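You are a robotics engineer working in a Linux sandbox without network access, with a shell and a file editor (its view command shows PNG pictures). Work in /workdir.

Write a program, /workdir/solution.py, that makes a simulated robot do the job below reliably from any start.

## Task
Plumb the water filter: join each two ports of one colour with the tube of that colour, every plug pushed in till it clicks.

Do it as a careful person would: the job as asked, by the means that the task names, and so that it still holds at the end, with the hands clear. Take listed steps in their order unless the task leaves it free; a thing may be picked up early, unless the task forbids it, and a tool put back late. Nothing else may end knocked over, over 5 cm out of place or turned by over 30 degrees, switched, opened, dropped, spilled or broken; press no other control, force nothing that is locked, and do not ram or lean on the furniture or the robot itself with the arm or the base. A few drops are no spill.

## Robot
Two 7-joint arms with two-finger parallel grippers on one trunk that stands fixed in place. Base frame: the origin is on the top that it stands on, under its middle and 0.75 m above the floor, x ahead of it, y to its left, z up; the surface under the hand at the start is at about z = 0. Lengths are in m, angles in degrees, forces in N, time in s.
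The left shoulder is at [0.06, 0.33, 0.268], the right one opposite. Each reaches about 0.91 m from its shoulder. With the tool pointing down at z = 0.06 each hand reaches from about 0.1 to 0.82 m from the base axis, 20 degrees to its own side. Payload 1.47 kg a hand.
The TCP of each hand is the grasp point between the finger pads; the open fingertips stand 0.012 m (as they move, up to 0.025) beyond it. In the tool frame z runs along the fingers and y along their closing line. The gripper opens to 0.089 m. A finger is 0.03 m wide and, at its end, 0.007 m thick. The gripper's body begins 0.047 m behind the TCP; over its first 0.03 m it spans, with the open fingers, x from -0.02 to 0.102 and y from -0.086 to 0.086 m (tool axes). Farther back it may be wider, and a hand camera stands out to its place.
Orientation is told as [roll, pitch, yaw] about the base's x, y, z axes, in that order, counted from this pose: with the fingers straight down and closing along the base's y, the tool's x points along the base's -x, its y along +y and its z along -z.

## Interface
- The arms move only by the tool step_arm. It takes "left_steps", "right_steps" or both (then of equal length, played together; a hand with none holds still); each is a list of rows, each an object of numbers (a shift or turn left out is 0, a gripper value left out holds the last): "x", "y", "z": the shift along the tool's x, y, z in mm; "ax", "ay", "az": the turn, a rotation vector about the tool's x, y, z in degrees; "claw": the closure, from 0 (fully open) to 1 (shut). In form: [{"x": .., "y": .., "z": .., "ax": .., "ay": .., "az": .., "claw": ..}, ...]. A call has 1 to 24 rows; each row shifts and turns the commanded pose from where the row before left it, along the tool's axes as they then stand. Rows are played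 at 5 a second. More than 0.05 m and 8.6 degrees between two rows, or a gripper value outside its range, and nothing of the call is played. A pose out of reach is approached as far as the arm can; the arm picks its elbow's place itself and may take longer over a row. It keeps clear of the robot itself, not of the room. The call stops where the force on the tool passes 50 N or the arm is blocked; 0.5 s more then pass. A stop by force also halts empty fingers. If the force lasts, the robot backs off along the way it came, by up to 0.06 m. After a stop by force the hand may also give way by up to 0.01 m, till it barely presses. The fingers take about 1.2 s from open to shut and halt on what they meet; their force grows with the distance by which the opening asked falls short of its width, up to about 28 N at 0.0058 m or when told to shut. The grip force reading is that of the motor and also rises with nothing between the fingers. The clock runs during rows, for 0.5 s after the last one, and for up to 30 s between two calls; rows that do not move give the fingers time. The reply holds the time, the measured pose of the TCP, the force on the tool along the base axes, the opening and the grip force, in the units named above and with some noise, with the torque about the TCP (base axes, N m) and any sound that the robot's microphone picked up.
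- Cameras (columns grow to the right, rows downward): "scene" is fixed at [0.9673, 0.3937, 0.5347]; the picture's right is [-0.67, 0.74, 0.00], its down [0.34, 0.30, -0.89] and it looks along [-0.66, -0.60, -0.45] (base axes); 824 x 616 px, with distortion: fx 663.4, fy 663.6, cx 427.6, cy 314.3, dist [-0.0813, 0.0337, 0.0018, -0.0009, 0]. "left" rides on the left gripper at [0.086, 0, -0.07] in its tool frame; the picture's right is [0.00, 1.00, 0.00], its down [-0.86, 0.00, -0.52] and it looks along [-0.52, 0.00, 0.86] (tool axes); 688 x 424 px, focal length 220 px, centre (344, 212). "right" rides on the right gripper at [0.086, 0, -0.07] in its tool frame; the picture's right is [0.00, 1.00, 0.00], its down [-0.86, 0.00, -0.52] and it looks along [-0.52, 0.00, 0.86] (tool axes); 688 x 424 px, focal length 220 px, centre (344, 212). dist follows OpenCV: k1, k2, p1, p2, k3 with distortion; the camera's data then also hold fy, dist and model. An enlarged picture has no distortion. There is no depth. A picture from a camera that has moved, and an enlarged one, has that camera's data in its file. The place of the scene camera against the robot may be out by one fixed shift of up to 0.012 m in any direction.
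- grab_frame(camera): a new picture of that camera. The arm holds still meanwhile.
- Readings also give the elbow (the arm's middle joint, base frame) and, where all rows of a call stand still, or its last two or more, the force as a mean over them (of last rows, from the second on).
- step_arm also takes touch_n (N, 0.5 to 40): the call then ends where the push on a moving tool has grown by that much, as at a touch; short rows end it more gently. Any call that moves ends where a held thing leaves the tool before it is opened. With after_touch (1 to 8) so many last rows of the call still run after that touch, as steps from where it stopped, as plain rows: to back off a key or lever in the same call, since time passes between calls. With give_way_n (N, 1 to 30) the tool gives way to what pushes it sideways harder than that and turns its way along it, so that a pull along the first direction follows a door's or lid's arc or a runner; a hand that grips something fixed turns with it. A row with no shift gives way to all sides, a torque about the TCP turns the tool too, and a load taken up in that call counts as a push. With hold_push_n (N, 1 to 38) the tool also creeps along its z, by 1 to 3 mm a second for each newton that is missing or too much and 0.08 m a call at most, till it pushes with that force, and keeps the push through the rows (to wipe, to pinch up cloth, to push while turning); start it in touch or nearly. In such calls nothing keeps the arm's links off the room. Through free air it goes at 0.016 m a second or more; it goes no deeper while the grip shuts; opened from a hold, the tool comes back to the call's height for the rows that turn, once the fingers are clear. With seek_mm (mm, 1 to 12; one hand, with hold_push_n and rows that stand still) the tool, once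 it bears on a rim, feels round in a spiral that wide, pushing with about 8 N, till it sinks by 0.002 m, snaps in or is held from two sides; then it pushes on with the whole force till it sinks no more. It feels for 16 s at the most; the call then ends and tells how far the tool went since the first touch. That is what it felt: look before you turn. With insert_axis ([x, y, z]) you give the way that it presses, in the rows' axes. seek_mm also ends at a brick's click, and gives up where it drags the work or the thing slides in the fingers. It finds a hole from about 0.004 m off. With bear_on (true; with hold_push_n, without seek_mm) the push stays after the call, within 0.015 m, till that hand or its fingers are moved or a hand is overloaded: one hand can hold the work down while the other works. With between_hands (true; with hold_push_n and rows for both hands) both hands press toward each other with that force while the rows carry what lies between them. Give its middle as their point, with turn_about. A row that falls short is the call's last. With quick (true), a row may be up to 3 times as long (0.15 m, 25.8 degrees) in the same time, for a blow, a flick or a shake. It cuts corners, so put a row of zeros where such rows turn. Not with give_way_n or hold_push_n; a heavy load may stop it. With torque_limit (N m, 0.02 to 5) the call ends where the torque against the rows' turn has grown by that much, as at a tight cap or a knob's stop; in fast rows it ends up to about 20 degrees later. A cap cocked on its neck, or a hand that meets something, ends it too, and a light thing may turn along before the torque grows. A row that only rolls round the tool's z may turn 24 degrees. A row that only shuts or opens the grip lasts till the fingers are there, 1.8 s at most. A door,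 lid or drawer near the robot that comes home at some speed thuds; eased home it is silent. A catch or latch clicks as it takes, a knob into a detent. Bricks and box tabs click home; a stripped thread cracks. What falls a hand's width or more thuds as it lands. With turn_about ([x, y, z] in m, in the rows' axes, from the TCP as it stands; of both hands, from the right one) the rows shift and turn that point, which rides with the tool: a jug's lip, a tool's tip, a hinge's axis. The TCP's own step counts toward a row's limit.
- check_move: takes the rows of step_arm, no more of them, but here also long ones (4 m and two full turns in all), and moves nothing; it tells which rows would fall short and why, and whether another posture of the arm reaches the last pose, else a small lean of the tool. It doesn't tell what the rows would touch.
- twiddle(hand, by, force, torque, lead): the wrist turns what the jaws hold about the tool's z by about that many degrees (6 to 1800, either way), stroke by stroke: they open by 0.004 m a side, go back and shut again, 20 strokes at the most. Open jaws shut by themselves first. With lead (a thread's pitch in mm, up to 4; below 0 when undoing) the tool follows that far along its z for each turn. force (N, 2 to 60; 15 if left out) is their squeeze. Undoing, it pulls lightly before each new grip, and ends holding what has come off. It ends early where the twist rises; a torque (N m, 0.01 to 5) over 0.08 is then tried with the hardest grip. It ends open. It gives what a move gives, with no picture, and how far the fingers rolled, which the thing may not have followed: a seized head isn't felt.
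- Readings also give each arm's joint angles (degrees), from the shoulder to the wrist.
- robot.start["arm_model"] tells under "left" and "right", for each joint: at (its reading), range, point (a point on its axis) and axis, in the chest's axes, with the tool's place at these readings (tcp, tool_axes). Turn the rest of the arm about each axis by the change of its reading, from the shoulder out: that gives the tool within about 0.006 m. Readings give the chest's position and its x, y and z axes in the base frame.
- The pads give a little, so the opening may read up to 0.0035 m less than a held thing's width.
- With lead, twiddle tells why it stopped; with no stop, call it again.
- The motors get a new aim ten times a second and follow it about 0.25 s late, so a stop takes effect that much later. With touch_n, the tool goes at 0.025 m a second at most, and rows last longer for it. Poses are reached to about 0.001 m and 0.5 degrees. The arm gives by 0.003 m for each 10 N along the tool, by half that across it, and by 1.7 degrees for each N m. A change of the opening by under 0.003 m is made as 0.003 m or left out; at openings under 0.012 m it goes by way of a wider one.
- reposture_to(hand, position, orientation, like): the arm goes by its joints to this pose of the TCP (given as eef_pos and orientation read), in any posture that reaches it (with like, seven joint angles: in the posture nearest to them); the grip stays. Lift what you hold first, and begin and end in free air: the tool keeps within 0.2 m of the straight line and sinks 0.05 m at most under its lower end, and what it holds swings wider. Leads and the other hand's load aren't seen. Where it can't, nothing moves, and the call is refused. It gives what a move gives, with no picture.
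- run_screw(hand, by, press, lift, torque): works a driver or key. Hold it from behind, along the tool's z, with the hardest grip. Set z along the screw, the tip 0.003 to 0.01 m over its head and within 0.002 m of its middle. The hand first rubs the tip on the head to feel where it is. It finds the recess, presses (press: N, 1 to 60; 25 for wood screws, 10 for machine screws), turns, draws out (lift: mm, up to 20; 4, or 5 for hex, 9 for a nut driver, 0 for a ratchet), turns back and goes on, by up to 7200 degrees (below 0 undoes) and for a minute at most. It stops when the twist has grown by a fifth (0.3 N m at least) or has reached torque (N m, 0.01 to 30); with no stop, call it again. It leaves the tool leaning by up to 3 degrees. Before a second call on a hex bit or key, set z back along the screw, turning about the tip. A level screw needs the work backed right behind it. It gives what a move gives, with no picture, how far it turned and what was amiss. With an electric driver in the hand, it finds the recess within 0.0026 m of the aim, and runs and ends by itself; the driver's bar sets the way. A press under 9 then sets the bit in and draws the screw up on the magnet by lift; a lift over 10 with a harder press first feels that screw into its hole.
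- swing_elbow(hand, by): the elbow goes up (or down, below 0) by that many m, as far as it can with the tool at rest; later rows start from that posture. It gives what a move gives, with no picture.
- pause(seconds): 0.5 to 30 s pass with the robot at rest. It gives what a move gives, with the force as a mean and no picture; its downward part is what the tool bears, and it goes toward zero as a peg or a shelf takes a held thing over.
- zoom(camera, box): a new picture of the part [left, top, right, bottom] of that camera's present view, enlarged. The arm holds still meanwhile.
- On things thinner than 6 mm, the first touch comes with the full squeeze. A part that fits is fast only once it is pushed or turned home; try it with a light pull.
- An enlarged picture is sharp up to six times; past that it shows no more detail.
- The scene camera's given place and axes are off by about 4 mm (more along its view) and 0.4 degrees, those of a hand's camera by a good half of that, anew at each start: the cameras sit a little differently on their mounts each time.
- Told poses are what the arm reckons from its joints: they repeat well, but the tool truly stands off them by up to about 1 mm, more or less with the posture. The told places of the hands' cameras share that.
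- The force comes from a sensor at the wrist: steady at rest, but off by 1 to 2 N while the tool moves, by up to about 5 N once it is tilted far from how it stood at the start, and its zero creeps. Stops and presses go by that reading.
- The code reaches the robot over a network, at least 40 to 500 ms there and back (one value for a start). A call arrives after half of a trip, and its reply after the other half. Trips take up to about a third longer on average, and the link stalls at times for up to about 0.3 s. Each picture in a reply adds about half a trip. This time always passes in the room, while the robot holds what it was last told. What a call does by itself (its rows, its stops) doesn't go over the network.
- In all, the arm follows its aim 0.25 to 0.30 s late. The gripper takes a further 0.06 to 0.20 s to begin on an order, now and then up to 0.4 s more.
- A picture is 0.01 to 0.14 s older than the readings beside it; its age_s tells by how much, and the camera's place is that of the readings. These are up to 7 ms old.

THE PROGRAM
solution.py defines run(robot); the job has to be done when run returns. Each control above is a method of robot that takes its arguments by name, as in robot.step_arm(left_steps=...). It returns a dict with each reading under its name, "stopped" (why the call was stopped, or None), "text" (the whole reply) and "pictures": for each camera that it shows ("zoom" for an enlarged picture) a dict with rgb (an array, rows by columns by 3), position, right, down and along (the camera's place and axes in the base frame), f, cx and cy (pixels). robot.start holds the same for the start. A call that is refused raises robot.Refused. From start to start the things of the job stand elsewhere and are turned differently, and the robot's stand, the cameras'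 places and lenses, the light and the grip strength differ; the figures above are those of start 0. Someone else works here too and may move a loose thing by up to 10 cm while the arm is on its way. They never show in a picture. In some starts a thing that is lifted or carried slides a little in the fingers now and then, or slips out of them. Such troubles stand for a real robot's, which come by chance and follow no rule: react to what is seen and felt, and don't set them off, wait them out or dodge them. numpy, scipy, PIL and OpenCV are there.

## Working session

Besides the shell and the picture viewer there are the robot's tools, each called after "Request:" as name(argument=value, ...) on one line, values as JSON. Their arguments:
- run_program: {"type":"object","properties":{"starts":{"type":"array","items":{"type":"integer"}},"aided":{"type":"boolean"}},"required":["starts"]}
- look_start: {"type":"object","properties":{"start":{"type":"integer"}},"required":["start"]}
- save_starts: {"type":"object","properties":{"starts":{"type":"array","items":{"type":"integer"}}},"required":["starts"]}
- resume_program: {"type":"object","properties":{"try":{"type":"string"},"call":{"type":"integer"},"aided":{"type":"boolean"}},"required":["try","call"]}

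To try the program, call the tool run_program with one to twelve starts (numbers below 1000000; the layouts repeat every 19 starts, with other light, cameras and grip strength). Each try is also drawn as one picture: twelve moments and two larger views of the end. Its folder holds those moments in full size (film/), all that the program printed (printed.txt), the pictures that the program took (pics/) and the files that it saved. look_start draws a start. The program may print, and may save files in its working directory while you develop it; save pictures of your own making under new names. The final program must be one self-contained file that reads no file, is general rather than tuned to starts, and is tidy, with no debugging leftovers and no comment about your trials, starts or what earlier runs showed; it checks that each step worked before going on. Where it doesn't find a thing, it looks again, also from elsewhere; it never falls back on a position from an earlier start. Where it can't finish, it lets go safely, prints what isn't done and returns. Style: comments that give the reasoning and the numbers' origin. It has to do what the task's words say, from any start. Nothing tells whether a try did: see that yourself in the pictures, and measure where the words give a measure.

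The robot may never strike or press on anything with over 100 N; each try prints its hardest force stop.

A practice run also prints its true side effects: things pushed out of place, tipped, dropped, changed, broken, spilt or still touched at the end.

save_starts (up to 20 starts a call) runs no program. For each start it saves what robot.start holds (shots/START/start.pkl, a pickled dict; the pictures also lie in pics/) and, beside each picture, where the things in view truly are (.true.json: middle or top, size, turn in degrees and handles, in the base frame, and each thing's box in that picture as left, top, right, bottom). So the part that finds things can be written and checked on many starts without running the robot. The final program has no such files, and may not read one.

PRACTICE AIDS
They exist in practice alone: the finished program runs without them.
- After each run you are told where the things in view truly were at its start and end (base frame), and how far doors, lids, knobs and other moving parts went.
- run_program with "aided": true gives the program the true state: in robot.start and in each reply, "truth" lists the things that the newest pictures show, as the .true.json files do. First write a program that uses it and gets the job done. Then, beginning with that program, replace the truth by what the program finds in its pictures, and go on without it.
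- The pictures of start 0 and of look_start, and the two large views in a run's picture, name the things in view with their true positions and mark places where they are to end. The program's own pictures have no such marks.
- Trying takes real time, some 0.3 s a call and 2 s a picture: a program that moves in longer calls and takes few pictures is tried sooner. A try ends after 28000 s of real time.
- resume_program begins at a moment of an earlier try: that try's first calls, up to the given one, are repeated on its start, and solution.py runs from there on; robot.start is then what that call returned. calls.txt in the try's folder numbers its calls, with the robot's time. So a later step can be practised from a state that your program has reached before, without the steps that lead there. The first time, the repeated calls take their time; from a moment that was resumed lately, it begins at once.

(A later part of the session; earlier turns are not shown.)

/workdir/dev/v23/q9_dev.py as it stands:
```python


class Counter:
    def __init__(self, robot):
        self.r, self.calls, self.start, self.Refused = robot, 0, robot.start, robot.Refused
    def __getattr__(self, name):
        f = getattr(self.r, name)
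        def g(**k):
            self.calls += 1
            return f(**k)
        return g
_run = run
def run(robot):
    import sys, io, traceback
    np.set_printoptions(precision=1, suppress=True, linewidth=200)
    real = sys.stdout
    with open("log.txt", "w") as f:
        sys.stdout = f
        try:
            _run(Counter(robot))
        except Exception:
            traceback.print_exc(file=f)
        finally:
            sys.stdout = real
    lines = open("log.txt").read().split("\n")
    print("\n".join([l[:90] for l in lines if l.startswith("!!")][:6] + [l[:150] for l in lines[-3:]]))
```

```bash
cd /workdir && wc -l dev/q*.py && cat dev/build.sh && cat dev/q1_see.py
```

```text
  510 dev/q1_see.py
  196 dev/q2_arm.py
  116 dev/q3_plan.py
  771 dev/q4_job.py
   26 dev/q9_dev.py
 1619 total
cd /workdir/dev; cat q1_see.py q2_arm.py q3_plan.py q4_job.py $1 q9_dev.py > ../solution.py; python3 -m py_compile ../solution.py
"""Plumbs the water filter: six coloured tubes, twelve push-fit plugs.

The job goes in rounds. Each round begins with empty hands and a fresh survey through the hands' cameras, and then
handles one thing: a plug goes into its port, or a tube that is in the way is laid aside. So a slip, or a thing that
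someone has moved, costs one round and no more. A plug counts as joined once its click has been heard; at the end
all plugs are looked at from close by, and any whose stem still shows is pushed again.

Units are m, degrees and N. Places on the bench are mostly given as (out, along): from the middle of the row of
ports, out of the filter's face and along it to the robot's left.
"""

from functools import cached_property, lru_cache
from itertools import permutations

import cv2
import numpy as np
from scipy.optimize import least_squares, linear_sum_assignment
from scipy.sparse.csgraph import dijkstra
from scipy.spatial import cKDTree
from scipy.spatial.transform import Rotation

# The filter, as measured on it: one row of ports, each in a coloured disc, on a white face that looks away from
# the robot. Where it stands, and which port has which colour, is read from the pictures.
PORTS = 12
PORT_PITCH = 0.058
PORT_Z, TOP_Z = 0.041, 0.081
HALF_LENGTH = 0.36
DISC_R = 0.017

# A plug from its tip back, as (length, radius): a white stem, then body, collar and tube in the tube's colour.
STEM, STEM_R = 0.015, 0.00315
BODY, BODY_R = 0.028, 0.007
COLLAR, COLLAR_R = 0.006, 0.0045
TUBE_R = 0.0028
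# The same as cylinders (from, to, radius) along the plug's axis, counted from the middle of its body.
PARTS = ((-BODY / 2 - STEM, -BODY / 2, STEM_R), (-BODY / 2, BODY / 2, BODY_R),
         (BODY / 2, BODY / 2 + COLLAR, COLLAR_R), (BODY / 2, BODY / 2 + 0.03, TUBE_R))
REST_Z = 0.0068  # the axis of a plug that lies on a flat of its six-sided body
ARC_Z = 0.034  # a joined tube is stiff enough to sag only 7 mm from its ports

# The bench's wood in neutral light, as shares of red, green and blue. It serves as the white balance.
WOOD = np.array([0.425, 0.333, 0.242], np.float32)
WOOD_HUE = 28.5
# The paints' hues after that balance. Orange and yellow lie on either side of the wood.
HUES = {"red": (-22, 8.5), "orange": (8.5, WOOD_HUE), "yellow": (WOOD_HUE, 70), "green": (85, 175),
        "blue": (203, 243), "purple": (250, 310)}
COLOURS = list(HUES)
WHITE = len(COLOURS)  # the index of the label for white, after those of the paints

UP = np.array([0.0, 0.0, 1.0])


def heading(angle):
    """Level unit vector, `angle` degrees from the base's x."""
    angle = np.radians(angle)
    return np.stack([np.cos(angle), np.sin(angle), np.zeros_like(angle)], -1)


def angle_of(vector):
    return float(np.degrees(np.arctan2(vector[1], vector[0])))


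def wrap(angle):
    return (angle + 180.0) % 360.0 - 180.0


def ramp(x, low, high):
    """A soft threshold: 0 at `low`, 1 at `high`."""
    return np.clip((x - low) / (high - low), 0, 1)


def disc(size):
    return cv2.getStructuringElement(cv2.MORPH_ELLIPSE, (size, size))


def spots(along, across):
    """A grid of level offsets, from mm along and across a thing."""
    return np.array([(a, b) for a in along for b in across]) / 1000


class Plug:
    """The pose of a plug's body, or of a piece of tube. `angle` and `pitch` point from the tip to the tube."""

    def __init__(self, colour, middle, angle, pitch=0.0, score=0.0):
        self.colour, self.middle, self.angle, self.pitch, self.score = colour, np.array(middle), angle, pitch, score
        # A survey adds: how much lies beside its body, beside its stem and over it (0 to 1), and its side of the U.
        self.clutter = self.stem_clutter = self.roofed = self.side = 0.0

    @property
    def back(self):
        return heading(self.angle) * np.cos(np.radians(self.pitch)) + UP * np.sin(np.radians(self.pitch))

    @property
    def tip(self):
        return self.middle - self.back * (BODY / 2 + STEM)


class Filter:
    """The filter's pose: the middle of its row of ports, and the way that its face looks."""

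    def __init__(self, x, y, angle, z=PORT_Z):
        self.middle, self.angle = np.array([x, y, z]), angle
        self.out, self.along = heading(angle), heading(angle + 90)

    def port(self, index):
        return self.middle + port_along(np.asarray(index))[..., None] * self.along

    def place(self, out, along, z):
        return (self.middle + out * self.out + along * self.along) * [1, 1, 0] + z * UP

    def local(self, point):
        return (point - self.middle) @ self.out, (point - self.middle) @ self.along

    def flat(self, points):
        return np.stack(self.local(points), -1)

    def fills(self, view, pixels):
        """Which of the pixels have the filter, or the 2 mm before its foot, on their line of sight."""
        out, along = self.local(np.array([view.on_plane(pixels, UP * z, UP) for z in (0.0, TOP_Z)]))
        return ((out < 0.002) & (np.abs(along) < HALF_LENGTH)).any(0)


def port_along(port):
    return (port - (PORTS - 1) / 2) * PORT_PITCH


# ---------------------------------------------------------------------------------------------------------------------
# Pictures


def saturation(rgb):
    """The 12 grey levels in the divisor keep the grain of dark places from counting as colour."""
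    top = rgb.max(-1)
    return (top - rgb.min(-1)) / (top + 12.0)


def wood_balance(rgb):
    """Gains that give the brown pixels of a picture the wood's own colour."""
    pixels = cv2.blur(rgb, (5, 5))[::5, ::5].reshape(-1, 3).astype(np.float32)
    red, green, blue = pixels.T
    brown = pixels[(red > 30) & (red > 1.1 * green) & (green > 1.15 * blue)]
    return WOOD / np.median(brown / brown.sum(1, keepdims=True), 0) if len(brown) > 200 else np.ones(3, np.float32)


class View:
    """A picture, its camera, and one soft label (0 to 1) a pixel for each paint and for white."""

    def __init__(self, picture, fix=np.zeros(6), balance=None):
        self.picture = picture
        self.rgb = np.asarray(picture["rgb"])
        self.told = np.array([picture["right"], picture["down"], picture["along"]], float).T
        self.focal = np.array([picture["f"], picture.get("fy", picture["f"])], float)
        self.centre = np.array([picture["cx"], picture["cy"]], float) - 0.5  # indices name the pixels' middles
        self.dist = np.array(picture["dist"], float) if "dist" in picture else None
        self.balance = wood_balance(self.rgb) if balance is None else balance
        self.correct(fix)
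        self.labels = self.classify()

    def correct(self, fix):
        """Applies the camera's error on its mount: a shift and a rotation vector, in its own axes."""
        self.origin = np.array(self.picture["position"], float) + self.told @ fix[:3]
        self.axes = self.told @ Rotation.from_rotvec(fix[3:]).as_matrix()

    def classify(self):
        rgb = cv2.GaussianBlur(self.rgb.astype(np.float32), (0, 0), 0.8) * self.balance
        sat = saturation(rgb)
        hue = (cv2.cvtColor(rgb / 255, cv2.COLOR_RGB2HSV)[..., 0] + 35) % 360 - 35  # red in one piece, about 0
        # The cameras compress their highlights, which turns a strong colour by a degree for each 30 grey levels.
        hue -= ramp(sat, 0.45, 0.65) * (rgb.max(-1) - 140) / 30
        # Brightness is judged against the median over 30 mm, which is twice the width of a plug.
        window = min(2 * int(0.015 * self.focal[0] / self.origin[2]) + 3, 255)

        def contrast(channel):
            return channel / (cv2.medianBlur(np.clip(channel, 0, 255).astype(np.uint8), window) + 8.0)

        # The wood's grain keeps its tint within about 3.5; a paint lies beyond that, or is much brighter.
        tint, light = (hue - WOOD_HUE) * sat, contrast(rgb.max(-1))
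        not_wood = np.maximum(ramp(tint, -3.3, -5.5) + ramp(tint, 3.5, 6),
                              ramp(light, 1.3, 1.55) * ramp(np.abs(tint), 1, 2))
        # The shade between two plugs takes on their hue, but it is dull (0.3) where their own dark faces are not (0.6).
        not_wood *= 1 - ramp(light, 0.75, 0.55) * ramp(sat, 0.48, 0.38)
        vivid = ramp(sat, 0.22, 0.34) * ramp(rgb.max(-1), 10, 20) * not_wood
        outside = np.array([np.abs(wrap(hue - (low + high) / 2)) - (high - low) / 2 for low, high in HUES.values()])
        paints = vivid * ramp(outside, 2, -2)
        # A face that glints is pale and off in hue. It counts as paint where that paint lies on both sides of it.
        bar = np.ones((1, window // 3 | 1), np.uint8)
        glints = np.array([cv2.morphologyEx(paint, cv2.MORPH_CLOSE, bar) - paint for paint in paints])
        glints *= not_wood * ramp(sat, 0.58, 0.48) * ramp(sat, 0.08, 0.14) * ramp(outside, 30, 20)
        white = ramp(contrast(rgb.min(-1)), 1.1, 1.4) * ramp(sat, 0.4, 0.28)
        return np.stack([*(paints * (1 - glints.max(0) + glints) + glints), white]).astype(np.float32)

    def project(self, points):
        local = (np.asarray(points) - self.origin) @ self.axes
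        xy = local[..., :2] / np.maximum(local[..., 2:], 1e-3)
        if self.dist is not None:
            k1, k2, p1, p2, _ = self.dist
            xy = np.clip(xy, -1.2, 1.2)  # far outside the picture the polynomial would fold back into it
            x, y = xy[..., 0], xy[..., 1]
            r2 = x * x + y * y
            gain = 1 + k1 * r2 + k2 * r2 * r2
            xy = np.stack([x * gain + 2 * p1 * x * y + p2 * (r2 + 2 * x * x),
                           y * gain + 2 * p2 * x * y + p1 * (r2 + 2 * y * y)], -1)
        return xy * self.focal + self.centre

    def on_plane(self, pixels, point, normal):
        """Where the pixels' lines of sight meet a plane. For the hands' cameras, which have no distortion."""
        xy = (np.asarray(pixels, float) - self.centre) / self.focal
        rays = np.concatenate([xy, np.ones_like(xy[..., :1])], -1) @ self.axes.T
        return self.origin + rays * (((point - self.origin) @ normal) / (rays @ normal))[..., None]

    def sample(self, points, image=None):
        """Colours at a 2-D array of 3-D points; black outside the picture."""
        pixels = self.project(points).astype(np.float32)
        image = self.rgb.astype(np.float32) if image is None else image
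        return cv2.remap(image, pixels[..., 0], pixels[..., 1], cv2.INTER_LINEAR)


class Plan:
    """The views' mean labels, laid out on a level plane. The `raised` colours are taken at a joined tube's height."""

    def __init__(self, views, height, low, high, cell=0.001, raised=()):
        self.low, self.cell = np.array(low[:2]), cell
        x, y = np.meshgrid(np.arange(low[0], high[0], cell), np.arange(low[1], high[1], cell), indexing="ij")
        self.points = np.stack([x, y, np.full_like(x, height)], -1)
        self.layers = 0
        for view in views:
            pixels = [view.project(self.points + UP * lift).astype(np.float32) for lift in (0, ARC_Z - height)]
            self.layers += np.stack([cv2.remap(layer, pixels[index in raised], None, cv2.INTER_LINEAR)
                                     for index, layer in enumerate(view.labels)]) / len(views)

    def at(self, layer, points):
        cells = np.rint((points[..., :2] - self.low) / self.cell).astype(int)
        cells = np.clip(cells, 0, np.array(layer.shape) - 1)
        return layer[cells[..., 0], cells[..., 1]]

    def mean(self, layer, middles, angles, offsets):
        """A layer's mean over a pattern of offsets, for the pattern laid at each middle and at each angle."""
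        offsets = offsets[:, :1, None] * heading(angles) + offsets[:, 1:, None] * heading(angles + 90)
        return sum(self.at(layer, middles[:, None] + offset) for offset in offsets) / len(offsets)

    def around(self, layer, plug, offsets):
        return float(self.mean(layer, plug.middle[None], np.array([plug.angle]), offsets)[0, 0])

    @cached_property
    def solid(self):
        """Each colour's cells, without the fringes (under 4 mm wide) that pictures have along edges, and without
        lone specks smaller than a plug's body (14 x 28 mm), such as the grain of the wood gives in deep shadow."""
        masks = []
        for layer in self.layers[:WHITE]:
            mask = cv2.morphologyEx((layer > 0.4).astype(np.uint8), cv2.MORPH_OPEN, disc(4))
            groups = cv2.connectedComponents(cv2.dilate(mask, disc(15)))[1]
            masks.append(mask * (np.bincount(groups.ravel(), mask.ravel()) > 380)[groups])
        return np.array(masks)


# ---------------------------------------------------------------------------------------------------------------------
# Finding plugs and tubes


def find_plugs(plan, colour):
    """Up to four likely plugs. A plug in plain view scores near 1, a bend or crossing of tubes about 0.6."""
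    paint, white = plan.layers[colour], plan.layers[WHITE]
    thick = cv2.GaussianBlur(paint, (0, 0), 0.004 / plan.cell)
    middles = plan.points[::2, ::2][thick[::2, ::2] > 0.5]
    if not len(middles):
        return []
    paint, white = (cv2.GaussianBlur(layer, (0, 0), 1.0) for layer in (paint, white))
    angles = np.arange(-180, 180, 5.0)

    def mean(layer, offsets):
        return plan.mean(layer, middles, angles, offsets)

    # The patterns follow the plug's sizes: paint on the body and behind it, none beside it, white before it.
    body = mean(paint, spots((-12, -6, 0, 6, 12), (-5, 0, 5)))
    beside = mean(paint, np.r_[spots((-10, 0, 10), (-11, 11)), spots((-19, 25), (-6.5, 6.5))])
    tube = mean(paint, spots((19, 26, 33), (0,)))
    stem = mean(white, spots((-19, -22, -25), (0,))) - mean(white, np.r_[spots((-22,), (-7, 7)), spots((-35,), (0,))])
    score = 0.55 * body - 0.2 * beside + 0.15 * tube + 0.3 * np.maximum(stem, 0)
    stems = middles[:, None] - heading(angles) * (BODY + STEM) / 2
    plugs = []
    while len(plugs) < 4 and score.max() > 0.5:
        index, turn = np.unravel_index(score.argmax(), score.shape)
        plug = Plug(colour, middles[index], angles[turn], score=float(score.max()))
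        plugs.append(plug)
        # The next one may share neither its stem nor its body.
        score[np.linalg.norm(stems - stems[index, turn], axis=-1) < 0.009] = 0
        offset = middles - plug.middle
        score[(np.abs(offset @ plug.back) < 0.024) & (np.abs(offset @ heading(plug.angle + 90)) < 0.006)] = 0
    return plugs


def clutter(plan, plug):
    """The share of the ground under the two open fingers (30 x 7 mm each) that tubes and plugs take up."""
    offsets = spots(range(-10, 21, 3), (-19, -16.5, -14, -11.5, 11.5, 14, 16.5, 19))
    return plan.around(plan.solid.max(0), plug, offsets)


def stem_clutter(plan, plug):
    """The same for fingers that take the plug by its stem; other stems count too."""
    offsets = spots(range(-49, -18, 3), (-14, -11, -8, 8, 11, 14))
    return plan.around(plan.solid.max(0) + plan.layers[WHITE], plug, offsets)


def find_stretch(plan, colour, near, avoid=()):
    """A straight piece of the tube with room for the fingers, as close to `near` as may be; or None."""
    paint = plan.layers[colour]
    middles = plan.points[::2, ::2][paint[::2, ::2] > 0.7]
    if not len(middles):
        return None
    angles = np.arange(-90, 90, 7.5)
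    line = plan.mean(paint, middles, angles, spots((-12, -6, 0, 6, 12), (-1.5, 1.5)))
    beside = plan.mean(plan.solid.max(0), middles, angles, spots(range(-16, 17, 4), (-15, -11, -7, 7, 11, 15)))
    score = line - 5 * beside - 2 * np.linalg.norm((middles - near)[:, :2], axis=1)[:, None]
    for point in avoid:
        score[np.linalg.norm((middles - point)[:, :2], axis=1) < 0.015] -= 0.15
    index, turn = np.unravel_index(score.argmax(), score.shape)
    return Plug(colour, middles[index], angles[turn], score=float(score.max()))


def crossings(masks, where):
    """Pairs of colours (upper, lower): the upper one fills a gap between two pieces of the lower.
    A tube and its shade, crossing at a slant, cut a gap of up to 23 mm."""
    pairs = set()
    for lower, mask in enumerate(masks):
        count, pieces = cv2.connectedComponents(mask)
        gaps = where & (sum(cv2.dilate((pieces == i).astype(np.uint8), disc(23)) for i in range(1, count)) > 1)
        pairs |= {(upper, lower) for upper in range(WHITE) if upper != lower and masks[upper][gaps].sum() > 25}
    return pairs


def coverage(view, plug, part, pixels, soft):
    """How far (0 to 1) the pixels lie within the outline of one of the PARTS, with an edge `soft` pixels wide."""
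    start, end, radius = part
    side = heading(plug.angle + 90)
    ring = radius * heading(np.arange(0.0, 360, 22.5))[:, :2] @ np.array([side, np.cross(plug.back, side)])
    corners = view.project(np.concatenate([plug.middle + plug.back * station + ring for station in (start, end)]))
    hull = corners[cv2.convexHull(corners.astype(np.float32), returnPoints=False)[:, 0]]
    edges = np.roll(hull, -1, 0) - hull
    normals = edges[:, ::-1] * [1, -1] / np.linalg.norm(edges, axis=1, keepdims=True)
    return ramp(((hull * normals).sum(1) - pixels @ normals.T).min(1), -soft, soft)


def fit_plug(views, guess, unit):
    """The plug's pose to about half a mm: its outline is fitted to the labels of two close views, coarse to fine.
    Pixels of other paints, or with the filter behind them, tell nothing and are left out."""
    def build(p):
        return Plug(guess.colour, guess.middle + p[:3] / 1000, guess.angle + p[3], guess.pitch + p[4])

    def residuals(p, samples):
        plug = build(p)
        lowest = min(plug.tip[2] - STEM_R, plug.middle[2] - BODY / 2 * abs(plug.back[2]) - BODY_R + 0.001)
        errors = [[plug.pitch / 15, min(lowest, 0) / 0.0003]]  # it lies about level, and not inside the bench
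        for view, pixels, soft, paint, white, weight in samples:
            stem, *rest = (coverage(view, plug, part, pixels, soft) for part in PARTS)
            painted = np.max(rest, 0)
            errors += [(painted - paint) * weight, (stem * (1 - painted) - white) * weight]
        return np.concatenate(errors)

    def sample(view, plug, blur):
        scale = view.focal[0] / ((plug.middle - view.origin) @ view.axes[:, 2])
        reach = np.arange(-0.045, 0.045, blur) * scale
        pixels = (view.project(plug.middle) + np.stack(np.meshgrid(reach, reach), -1)).reshape(-1, 2)
        near = np.max([coverage(view, plug, part, pixels, 4 * blur * scale) for part in PARTS[:3]], 0) > 0
        pixels = pixels[near & (pixels > 0).all(1) & (pixels < np.array(view.rgb.shape[1::-1]) - 1).all(1)]
        pixels = np.rint(pixels[~unit.fills(view, pixels)])
        column, row = pixels.astype(int).T
        known = 1 - np.clip(view.labels[:WHITE].sum(0) - view.labels[plug.colour], 0, 1)
        paint, white, known = (cv2.GaussianBlur(layer, (0, 0), blur * scale * 0.7)[row, column]
                               for layer in (view.labels[plug.colour], view.labels[WHITE], known))
        return view, pixels, 1.3 * blur * scale, paint, white, known * blur / 0.001

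    p = np.zeros(5)  # the shift in mm, then the turn and the pitch
    for blur in (0.002, 0.001, 0.0005):
        p = least_squares(residuals, p, args=([sample(view, build(p), blur) for view in views],),
                          x_scale=[1, 1, 1, 3, 3], ftol=1e-3, xtol=1e-3, max_nfev=25).x
    return build(p)


def find_tip(view, plug):
    """Shift of the stem's tip, across the line of sight, from where `plug` has it; and how well it matched (to 1).
    The pattern is a band 1.6 mm wide inside the tip's outline less one outside it."""
    scale = view.focal[0] / ((plug.tip - view.origin) @ view.axes[:, 2])
    half, search = int(0.008 * scale), int(0.009 * scale)
    centre = np.rint(view.project(plug.tip)).astype(int)
    steps = np.arange(-half, half + 1)
    pixels = (centre + np.stack(np.meshgrid(steps, steps), -1)).reshape(-1, 2)
    band = coverage(view, plug, PARTS[0], pixels, 0.0016 * scale)
    front = (pixels - centre) @ (view.project(plug.tip) - view.project(plug.middle)) > 0
    inside, outside = (band > 0.5) & (band < 1) & front, (band < 0.5) & (band > 0) & front
    kernel = (inside / inside.sum() - outside / outside.sum()).reshape(len(steps), -1).astype(np.float32)
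    white = cv2.morphologyEx(view.labels[WHITE], cv2.MORPH_OPEN, disc(int(0.002 * scale) | 1))
    patch = cv2.getRectSubPix(white, (2 * (half + search) + 1,) * 2, tuple(map(float, centre)))
    _, match, _, corner = cv2.minMaxLoc(cv2.matchTemplate(patch, kernel, cv2.TM_CCORR))
    return view.axes[:, :2] @ (np.array(corner) - search) / scale, match


# ---------------------------------------------------------------------------------------------------------------------
# Finding the ports


def match_filter(views, colours=None):
    """The filter to a few mm, or None: a row of twelve spots of paint at the ports' height with none between them,
    searched over the part of the bench where the arms could work at it."""
    plans = [Plan([view], PORT_Z, (0.0, -0.8), (0.7, 0.8), 0.002) for view in views]
    layers = np.max([plan.layers[:WHITE] for plan in plans], 0)
    layers = np.array([cv2.GaussianBlur(layer, (0, 0), 3) for layer in layers])
    anything = layers.sum(0)
    middles = plans[0].points[75:250:2, 225:575:2]  # x from 0.15 to 0.5, y within 0.35
    best = 0.0, None
    for angle in np.arange(-30, 30.1, 1.0):
        row = Filter(0, 0, angle)
        score = sum(plans[0].at(anything if colours is None else layers[colours[i]], middles + row.port(i))
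                    - 0.5 * plans[0].at(anything, middles + row.port(i + 0.5)) for i in range(PORTS)) / PORTS
        if score.max() > best[0]:
            best = score.max(), Filter(*middles[np.unravel_index(score.argmax(), score.shape)][:2], angle)
    return best[1] if best[0] > 0.3 else None


def disc_colours(view, unit):
    """For each port, each paint's share of a ring between its hole and its disc's rim."""
    ring = 0.011 * heading(np.arange(0.0, 360, 30))[:, :2] @ np.array([unit.along, UP])
    points = unit.port(np.arange(PORTS))[:, None] + ring
    return np.array([view.sample(points, layer).mean(1) for layer in view.labels[:WHITE]]).T


def read_colours(views, unit):
    """The colour of each port, such that every colour has two."""
    votes = sum(disc_colours(view, unit) for view in views)
    _, slots = linear_sum_assignment(-np.repeat(votes, 2, axis=1))
    return slots // 2


def disc_centre(view, guess, along):
    """Pixel of the centre of the disc that lies within 20 mm of `guess` on the face, else None.
    It is found from the rim, since a plug or a finger may hide the middle."""
    cell, half = 0.0005, 90
    steps = np.arange(-half, half + 1) * cell
    patch = view.sample(guess + steps[None, :, None] * along + steps[:, None, None] * UP)
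    # The face is lit by the wood before it and looks brown; it is made white again.
    whiteness = patch.min(-1)
    low, high = np.quantile(whiteness, (0.6, 0.9))
    face = patch[(whiteness >= low) & (whiteness <= high)].mean(0) + 1
    patch *= face.max() / face
    # Roughly: a ring of paint just inside the rim, and of white just outside it.
    radius = DISC_R / cell
    r = np.hypot(*np.mgrid[-44:45, -44:45])
    inside, outside = (r > radius - 9) & (r < radius - 2), (r > radius + 2) & (r < radius + 9)
    kernel = (inside / inside.sum() - outside / outside.sum()).astype(np.float32)
    response = cv2.matchTemplate(cv2.GaussianBlur(saturation(patch), (0, 0), 1.0), kernel, cv2.TM_CCORR)
    _, contrast, _, corner = cv2.minMaxLoc(response)
    if contrast < 0.15:
        return None
    # Finely: the edge along 72 spokes, and a circle through those that cross from paint to white.
    centre = np.array(corner) + 44.0
    spokes = heading(np.arange(0.0, 360, 5))[:, :2]
    radii = radius + np.arange(-8, 8.01, 0.25)
    grid = (centre + spokes[:, None] * radii[:, None]).astype(np.float32)
    colours = cv2.remap(patch, grid[..., 0], grid[..., 1], cv2.INTER_LINEAR)
    inner, outer = colours[:, :10].mean(1), colours[:, -10:].mean(1)
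    clear = (saturation(inner) - saturation(outer) > 0.6 * contrast) & (outer.min(-1) > 1.5 * inner.min(-1) + 8)
    if clear.sum() < 30:
        return None
    step = outer - inner
    share = np.einsum("srk,sk->sr", colours - inner[:, None], step) / ((step ** 2).sum(-1)[:, None] + 1e-6)
    edge = radii[0] + 0.25 * (np.clip(1 - share, 0, 1).sum(1) - 0.5)
    terms = np.c_[spokes, np.ones(len(spokes))][clear]
    fit = least_squares(lambda p: terms @ p - edge[clear], [0, 0, radius], loss="cauchy", f_scale=0.4)
    # A centre is only as good as its spokes: enough of them, not all on one side, and of the right length.
    good = np.abs(fit.fun) < 1.0
    if good.sum() < 30 or np.linalg.norm(spokes[clear][good].mean(0)) > 0.55 or abs(fit.x[2] - radius) > 3:
        return None
    shift = (centre + fit.x[:2] - half) * cell
    return view.project(guess + shift[0] * along + shift[1] * UP)


def see_ports(view, unit, colours):
    """{port: pixel} of the discs that this view shows in their own colours and within 70 degrees of face-on."""
    seen = {}
    shares = disc_colours(view, unit)
    for port in range(PORTS):
        ray = view.origin - unit.port(port)
        if shares[port, colours[port]] > 0.25 and ray @ unit.out > 0.35 * np.linalg.norm(ray):
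            pixel = disc_centre(view, unit.port(port), unit.along)
            if pixel is not None:
                seen[port] = pixel
    return seen


def disc_errors(view, unit, seen):
    """How far, in mm across the line of sight, each seen disc is from where `unit` has it."""
    places = unit.port(list(seen))
    depth = (places - view.origin) @ view.axes[:, 2]
    return ((view.project(places) - list(seen.values())) / view.focal * depth[:, None]).ravel() * 1000


def plug_in_port(view, unit, port, colour):
    """Whether a plug's rear shows in its colour where it stands when home. Were the port empty, these lines of
    sight would end on the white face under the disc. Of each row the best counts, for the body's faces glint."""
    offsets = spots((18, 22, 26, 30), (-4, 0, 4)).reshape(4, 3, 2) @ np.array([unit.out, unit.along])
    return view.sample(unit.port(port) + offsets, view.labels[colour]).max(1).mean() > 0.25


def stem_shows(view, unit, port):
    """Until the latch takes, 5 mm of white stem show between body and disc. Seen from above, that spot has about
    0.4 of the disc's saturation; over a plug that is home it stays above 0.8."""
    offsets = spots(range(-6, 9), range(-5, 6)).reshape(15, 11, 2) @ np.array([unit.out, unit.along])
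    patch = view.sample(unit.port(port) + offsets + UP * STEM_R) * view.balance
    sat = saturation(cv2.GaussianBlur(patch, (0, 0), 0.8))
    log("   over", port, 100 * sat[5:12, 3:8].min() / np.median(sat[1:5]))
    return sat[5:12, 3:8].min() < 0.62 * np.median(sat[1:5])
```

```bash
cd /workdir && cat dev/q2_arm.py dev/q3_plan.py
```

```text
# ---------------------------------------------------------------------------------------------------------------------
# The arms

FULL_GAP = 0.0889
ROWS_A_CALL, ROW_STEP, ROW_TURN = 24, 0.048, 8.0  # just within step_arm's limits of 0.05 m and 8.6 degrees


class Blocked(Exception):
    """A move ended short of its goal."""


def tool_axes(angle, lean):
    """Fingers down, the camera's side towards `angle`, the wrist leaning that way by `lean`."""
    return Rotation.from_euler("yz", [lean, angle], degrees=True).as_matrix() @ np.diag([1.0, -1.0, -1.0])


class Arm:
    """One arm. A pose is (position, angle, lean). The angle isn't wrapped: it follows the wrist's last joint, so
    that the hand always turns back the way it came and never runs into that joint's stop."""

    def __init__(self, rig, name):
        self.rig, self.robot, self.state, self.name = rig, rig.robot, rig.state, name
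        self.side = 1 if name == "left" else -1
        model = self.state["arm_model"][name]
        self.shoulder = np.array(model["point"][0], float) + self.state["chest position"]
        self.fix, self.balance = np.zeros(6), None  # its camera's error on the mount, and its white balance
        self.angle = self.bearing(self.position) + np.sign(model["axis"][6][2]) * self.read("joint angles")[6]
        self.adopt_measured_pose()

    def read(self, key):
        return np.array(self.state[f"{self.name}_{key}"], float)

    @property
    def position(self):
        return self.read("eef_pos")

    @property
    def axes(self):
        turn = Rotation.from_euler("xyz", self.read("orientation"), degrees=True)
        return turn.as_matrix() @ np.diag([-1.0, 1.0, -1.0])

    @property
    def gap(self):
        return float(self.read("finger_gap"))

    @property
    def force(self):
        return self.read("mean force" if f"{self.name}_mean force" in self.state else "ft_force")

    def bearing(self, point):
        return angle_of(point - self.shoulder)

    def adopt_measured_pose(self):
        """After a stop, the robot counts its next rows from where the tool stands."""
        self.aim, self.aim_axes = self.position, self.axes
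        self.angle += wrap(angle_of(self.aim_axes[:, 0]) - self.angle)
        self.lean = float(np.degrees(np.arcsin(-self.aim_axes[2, 0])))

    def rows(self, path, step=ROW_STEP, turn=ROW_TURN):
        """Rows that take the commanded pose through a list of poses."""
        rows, last, point, axes = [], np.r_[self.aim, self.angle, self.lean], self.aim, self.aim_axes
        for waypoint in path:
            goal = np.hstack(waypoint)
            count = np.ceil(max(np.linalg.norm((goal - last)[:3]) / step, np.linalg.norm((goal - last)[3:]) / turn))
            for pose in np.linspace(last, goal, max(int(count), 1) + 1)[1:]:
                shift = axes.T @ (pose[:3] - point) * 1000
                spin = Rotation.from_matrix(axes.T @ tool_axes(*pose[3:])).as_rotvec(degrees=True)
                rows.append(dict(zip(("x", "y", "z", "ax", "ay", "az"), map(float, [*shift, *spin]))))
                point, axes = pose[:3], tool_axes(*pose[3:])
            last = goal
        return rows

    def plan(self, path, step=ROW_STEP):
        """The same for rows that are about to be played: the commanded pose moves on to the path's end."""
        rows = self.rows(path, step)
        self.aim, self.angle, self.lean = path[-1]
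        self.aim_axes = tool_axes(self.angle, self.lean)
        return rows

    def reaches(self, *path):
        reply = self.robot.check_move(**{f"{self.name}_steps": self.rows(path, 0.2, 45.0)})
        return "short" not in reply["text"]

    def shifted(self, shift):
        return self.aim + shift, self.angle, self.lean

    def move(self, *path, step=ROW_STEP, within=0.006):
        self.rig.move({self: path}, step, within)

    def glide(self, position, angle, lean, step=0.03):
        """A straight move that starts and ends softly, so that a hanging tube hardly swings."""
        start, goal = np.r_[self.aim, self.angle, self.lean], np.r_[position, angle, lean]
        count = int(np.pi / 2 * max(np.linalg.norm((goal - start)[:3]) / step, abs(goal[3] - start[3]) / 6)) + 2
        poses = start + (goal - start) * (1 - np.cos(np.linspace(0, np.pi, count + 1)[1:, None])) / 2
        self.move(*[(pose[:3], pose[3], pose[4]) for pose in poses])

    def feel(self, shift, force, step=0.004, creep=0.0):
        """A guarded straight move; True if it ended at a touch. A stop comes 0.25 s late, so the last `creep` m,
        where something hard is due, go at 7.5 mm/s: 2 mm of overrun, or 7 N."""
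        near, goal = self.shifted(shift * (1 - creep / np.linalg.norm(shift))), self.shifted(shift)
        return not self.rig.play({self: self.plan([near], step) + self.plan([goal], 0.0015)}, touch_n=force)

    def lean_on(self, shift):
        """A small step while in contact; gives the force on the tool once it stands still."""
        if not self.rig.play({self: self.plan([self.shifted(shift)]) + [{}, {}]}) and not self.rig.false_alarm():
            raise Blocked(self.state["stopped"])
        return self.force

    def relax(self):
        """Takes the strain out of an arm that presses, so that it doesn't jump when it lets go."""
        if np.linalg.norm(self.force) > 4:
            self.lean_on(self.position - self.aim)

    def grip(self, gap):
        """A stop halts the fingers half way, so then the order is given once more."""
        for _ in range(2):
            if self.rig.play({self: [{"claw": float(1 - gap / FULL_GAP)}]}):
                break

    def set_upright(self):
        """Over many moves the elbow wanders sideways, where it would meet the wall. It stands out farthest with the
        hand before the shoulder, so there it is raised again once the third joint is 15 degrees (0.05 m) off."""
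        log("   posture", self.name, self.read("joint angles"), self.read("elbow") * 1000)
        if abs(self.position[1] - self.shoulder[1]) < 0.16 and abs(self.read("joint angles")[2]) > 15:
            self.rig.call("swing_elbow", hand=self.name, by=0.1)
            self.rig.adopt_measured_poses()
            log("   upright", self.name, self.read("joint angles"), self.read("elbow") * 1000, self.state["stopped"])

    def look(self, box=None):
        reply = self.robot.zoom(camera=self.name, box=list(box)) if box else self.robot.grab_frame(camera=self.name)
        return View(next(iter(reply["pictures"].values())), self.fix, self.balance)


class Rig:
    """Both arms and their latest readings."""

    def __init__(self, robot):
        self.robot, self.state = robot, dict(robot.start)
        self.arms = [Arm(self, name) for name in ("left", "right")]

    def call(self, control, **arguments):
        reply = getattr(self.robot, control)(**arguments)
        self.state.clear()
        self.state.update(reply)
        for arm in self.arms: arm.back = min(getattr(arm, "back", 9), arm.read("elbow")[0])  #dev
        self.wide = max(getattr(self, "wide", 0), self.arms[0].read("elbow")[1])  #dev

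    def adopt_measured_poses(self):
        for arm in self.arms:
            arm.adopt_measured_pose()

    def play(self, rows, **options):
        """Plays each arm's rows, in as many calls as that takes; False if a call was stopped."""
        count = max(map(len, rows.values()))
        for first in range(0, count, ROWS_A_CALL):
            last = min(first + ROWS_A_CALL, count)
            steps = {f"{arm.name}_steps": (own + [{}] * count)[first:last] for arm, own in rows.items()}
            self.call("step_arm", **steps, **options)
            if self.state["stopped"]:
                if "changed by" not in self.state["stopped"]: log("   STOP", self.state["stopped"], [(a.name, a.position * 1000, a.force) for a in rows])  #dev
                self.adopt_measured_poses()
                return False
        return True

    def false_alarm(self):
        """Whether the last stop was for a thing that left open fingers, which had only been touching it."""
        return any(f"({arm.name} hand): the held thing left" in self.state["stopped"] and arm.gap > 0.018
                   for arm in self.arms)

    def move(self, paths, step=ROW_STEP, within=0.006):
        """Moves through free air. Rows are relative, so a tenth of a degree in the reckoned axes grows into mm over
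        a long way: each move is therefore reckoned from the measured end of the last, and repeated if it is off.
        Poses are reached to 1 mm; an arm that is 6 mm off is still on its way, held up or at the end of its reach."""
        for _ in range(3):
            if not self.play({arm: arm.plan(path, step) + [{}] for arm, path in paths.items()}):
                if self.false_alarm():
                    continue
                raise Blocked(self.state["stopped"])
            short = [arm for arm in paths if np.linalg.norm(arm.position - arm.aim) > 0.006]
            if short:
                log("   short", [(arm.name, np.round((arm.position - arm.aim) * 1000), arm.force) for arm in short])
                if any(np.linalg.norm(arm.force) > 6 for arm in short):  # the sensor alone is off by up to 5 N
                    raise Blocked("something is in the way")
                self.play({arm: [{}, {}] for arm in short})
            for arm in paths:
                if np.linalg.norm(arm.position - arm.aim) > 0.006:
                    arm.adopt_measured_pose()
                arm.aim = arm.position
            paths = {arm: path[-1:] for arm, path in paths.items()
                     if np.linalg.norm(arm.position - path[-1][0]) > within}
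            if not paths:
                return
        if any(np.linalg.norm(arm.position - path[-1][0]) > 0.006 for arm, path in paths.items()):
            raise Blocked("the pose is out of reach")


# ---------------------------------------------------------------------------------------------------------------------
# The order of work
#
# Joined tubes hang in arcs before the ports and cross each other, and the fingers can't reach down between them.
# So loose tubes are cleared from under an arc before it is made, and while a tube's first plug goes in, its second
# is set down where no arc lies over it.

TRAIL = 0.072  # a tube is a springy U: lifted by one plug, it sets the other down this far to the side
# (out, aside of the first plug's port) at which the second plug stays put; from elsewhere the tube springs back.
LANDINGS = ((0.05, 0.1), (0.056, 0.115), (0.042, 0.085), (0.068, 0.13), (0.03, 0.056), (0.078, 0.145), (0.085, 0.162))
NOWHERE = np.array([[9.0, 9.0]])  # keeps a set of obstacles from being empty


def arc(port, mate):
    """Points (out, along) of a joined tube. Tubes of 0.33 m stand out 0.135 m in a pointed arch between ports
    four apart and 0.175 m in a square U between neighbours."""
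    half = abs(port_along(mate) - port_along(port)) / 2
    depth = np.sqrt(max(0.141 ** 2 - (0.85 * half) ** 2, 0.05 ** 2))
    out = (BODY + COLLAR + depth) * np.sin(np.linspace(0, np.pi / 2, 60))
    width = half * np.sqrt(1 - ramp(out - BODY - COLLAR, 0, depth) ** (2 * PORT_PITCH / half))
    return np.concatenate([np.c_[out, port_along((port + mate) / 2) + side * width] for side in (-1, 1)])


def footprint(spot, skew=0.0):
    """Points (out, along) on the axis of a plug that lies at `spot`, over the width of the fingers."""
    return np.array(spot) + np.array([[-0.012], [0.005], [0.022]]) * heading(skew)[:2]


def crowding(obstacles, points):
    """From 0 where the fingers have room at these points to 1 where they have none. Open for a plug, they stand
    0.018 m out at their tips and 0.03 m at an arc's height."""
    return float(ramp(obstacles.query(points)[0].min(), 0.045, 0.02))


def splay(aside):
    """The turn of a half-joined tube's free plug that lies this far aside of the joined one: square at the U's own
    width, and 25 degrees off at 0.1 m."""
    return -550 * (aside - np.copysign(0.055, aside))


def landings(port, mate, obstacles):
    """[(crowding, (out, along))], the best first: places for a tube's second plug to wait while its first is in
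    `port`. It hangs tip down at first, and touches the bench 0.03 m farther out than where the hand comes down."""
    way, options = np.sign(mate - port), []
    for out, aside in LANDINGS:
        along = port_along(port) + way * aside
        points = np.r_[footprint((out, along), splay(way * aside)), [[max(out, 0.06) + 0.03, along]]]
        options.append((crowding(obstacles, points) + 0.01 * len(options), (out, along)))
    return sorted(options)


class Tube:
    """One tube as a survey shows it: its free plugs, its cells (out, along), and the tubes that it lies under."""

    def __init__(self, colour, ports, joined):
        self.colour, self.ports = colour, ports
        self.open = [port for port in ports if port not in joined]
        self.plugs, self.cells, self.under = [], np.empty((0, 2)), set()

    def mate(self, port):
        return sum(self.ports) - port

    @property
    def anchor(self):
        """Where along the filter a half-joined tube is held."""
        return port_along(self.mate(self.open[0]))

    def port_for(self, plug):
        """The plug on the left of the U goes to the left port, so that the tube ends without a twist."""
        return self.open[-1] if plug.side > 0 else self.open[0]

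    def lies_in(self, low, high, near=-np.inf, far=0.18):
        """Whether more than a few mm of it (8 cells of 2 x 2 mm) lie in that box, by default as far out as an arc."""
        return ((self.cells > (near, low)) & (self.cells < (far, high))).all(1).sum() > 8

    def free_end(self):
        """The cell that lies farthest, going along the tube, from its joined plug or else from its far bend.
        Steps of 18 mm bridge the places where another tube hides it."""
        start = (0.0, self.anchor) if len(self.open) == 1 else self.cells[self.cells[:, 0].argmax()]
        tree = cKDTree(self.cells)
        way = dijkstra(tree.sparse_distance_matrix(tree, 0.018).tocsr(), indices=tree.query(start)[1])
        return self.cells[np.nan_to_num(way, posinf=0.0).argmax()]

    def blocks(self, tube, zone):
        return self is not tube and (self in tube.under or self.lies_in(*zone))


def best_order(tubes, handicap):
    """[(tube, its first port, its zone)] for the loose tubes, such that few have to be moved aside (0.25 each)
    and each second plug can wait clear of the tubes joined before it (up to 1 where it can't). The zone is the
    stretch along the filter that has to be free for it. Six tubes have 720 orders, few enough to try them all."""
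    loose = [tube for tube in tubes if len(tube.open) == 2 and len(tube.cells)]

    @lru_cache(None)
    def option(tube, port, done):
        arcs = cKDTree(np.concatenate([NOWHERE] + [arc(*other.ports) for other in done]))
        cost, spot = landings(port, tube.mate(port), arcs)[0]
        ends = *map(port_along, tube.ports), spot[1]
        zone = min(ends) - 0.028, max(ends) + 0.028
        return cost + handicap[port], zone, frozenset(other for other in loose if other.blocks(tube, zone)) - done

    best = np.inf, []
    for order in permutations(loose):
        total, steps, done, moved = 0.0, [], frozenset(tube for tube in tubes if len(tube.open) < 2), set()
        for tube in order:
            options = {port: option(tube, port, done) for port in tube.ports}
            cost, port = min((cost + 0.25 * len(blockers - moved), port)
                             for port, (cost, _, blockers) in options.items())
            total += cost * (1.1 - 0.02 * len(steps))  # of equal orders, the one that begins easily
            steps.append((tube, port, options[port][1]))
            done, moved = done | {tube}, moved | options[port][2]
        if total < best[0]:
            best = total, steps
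    return best[1]
```

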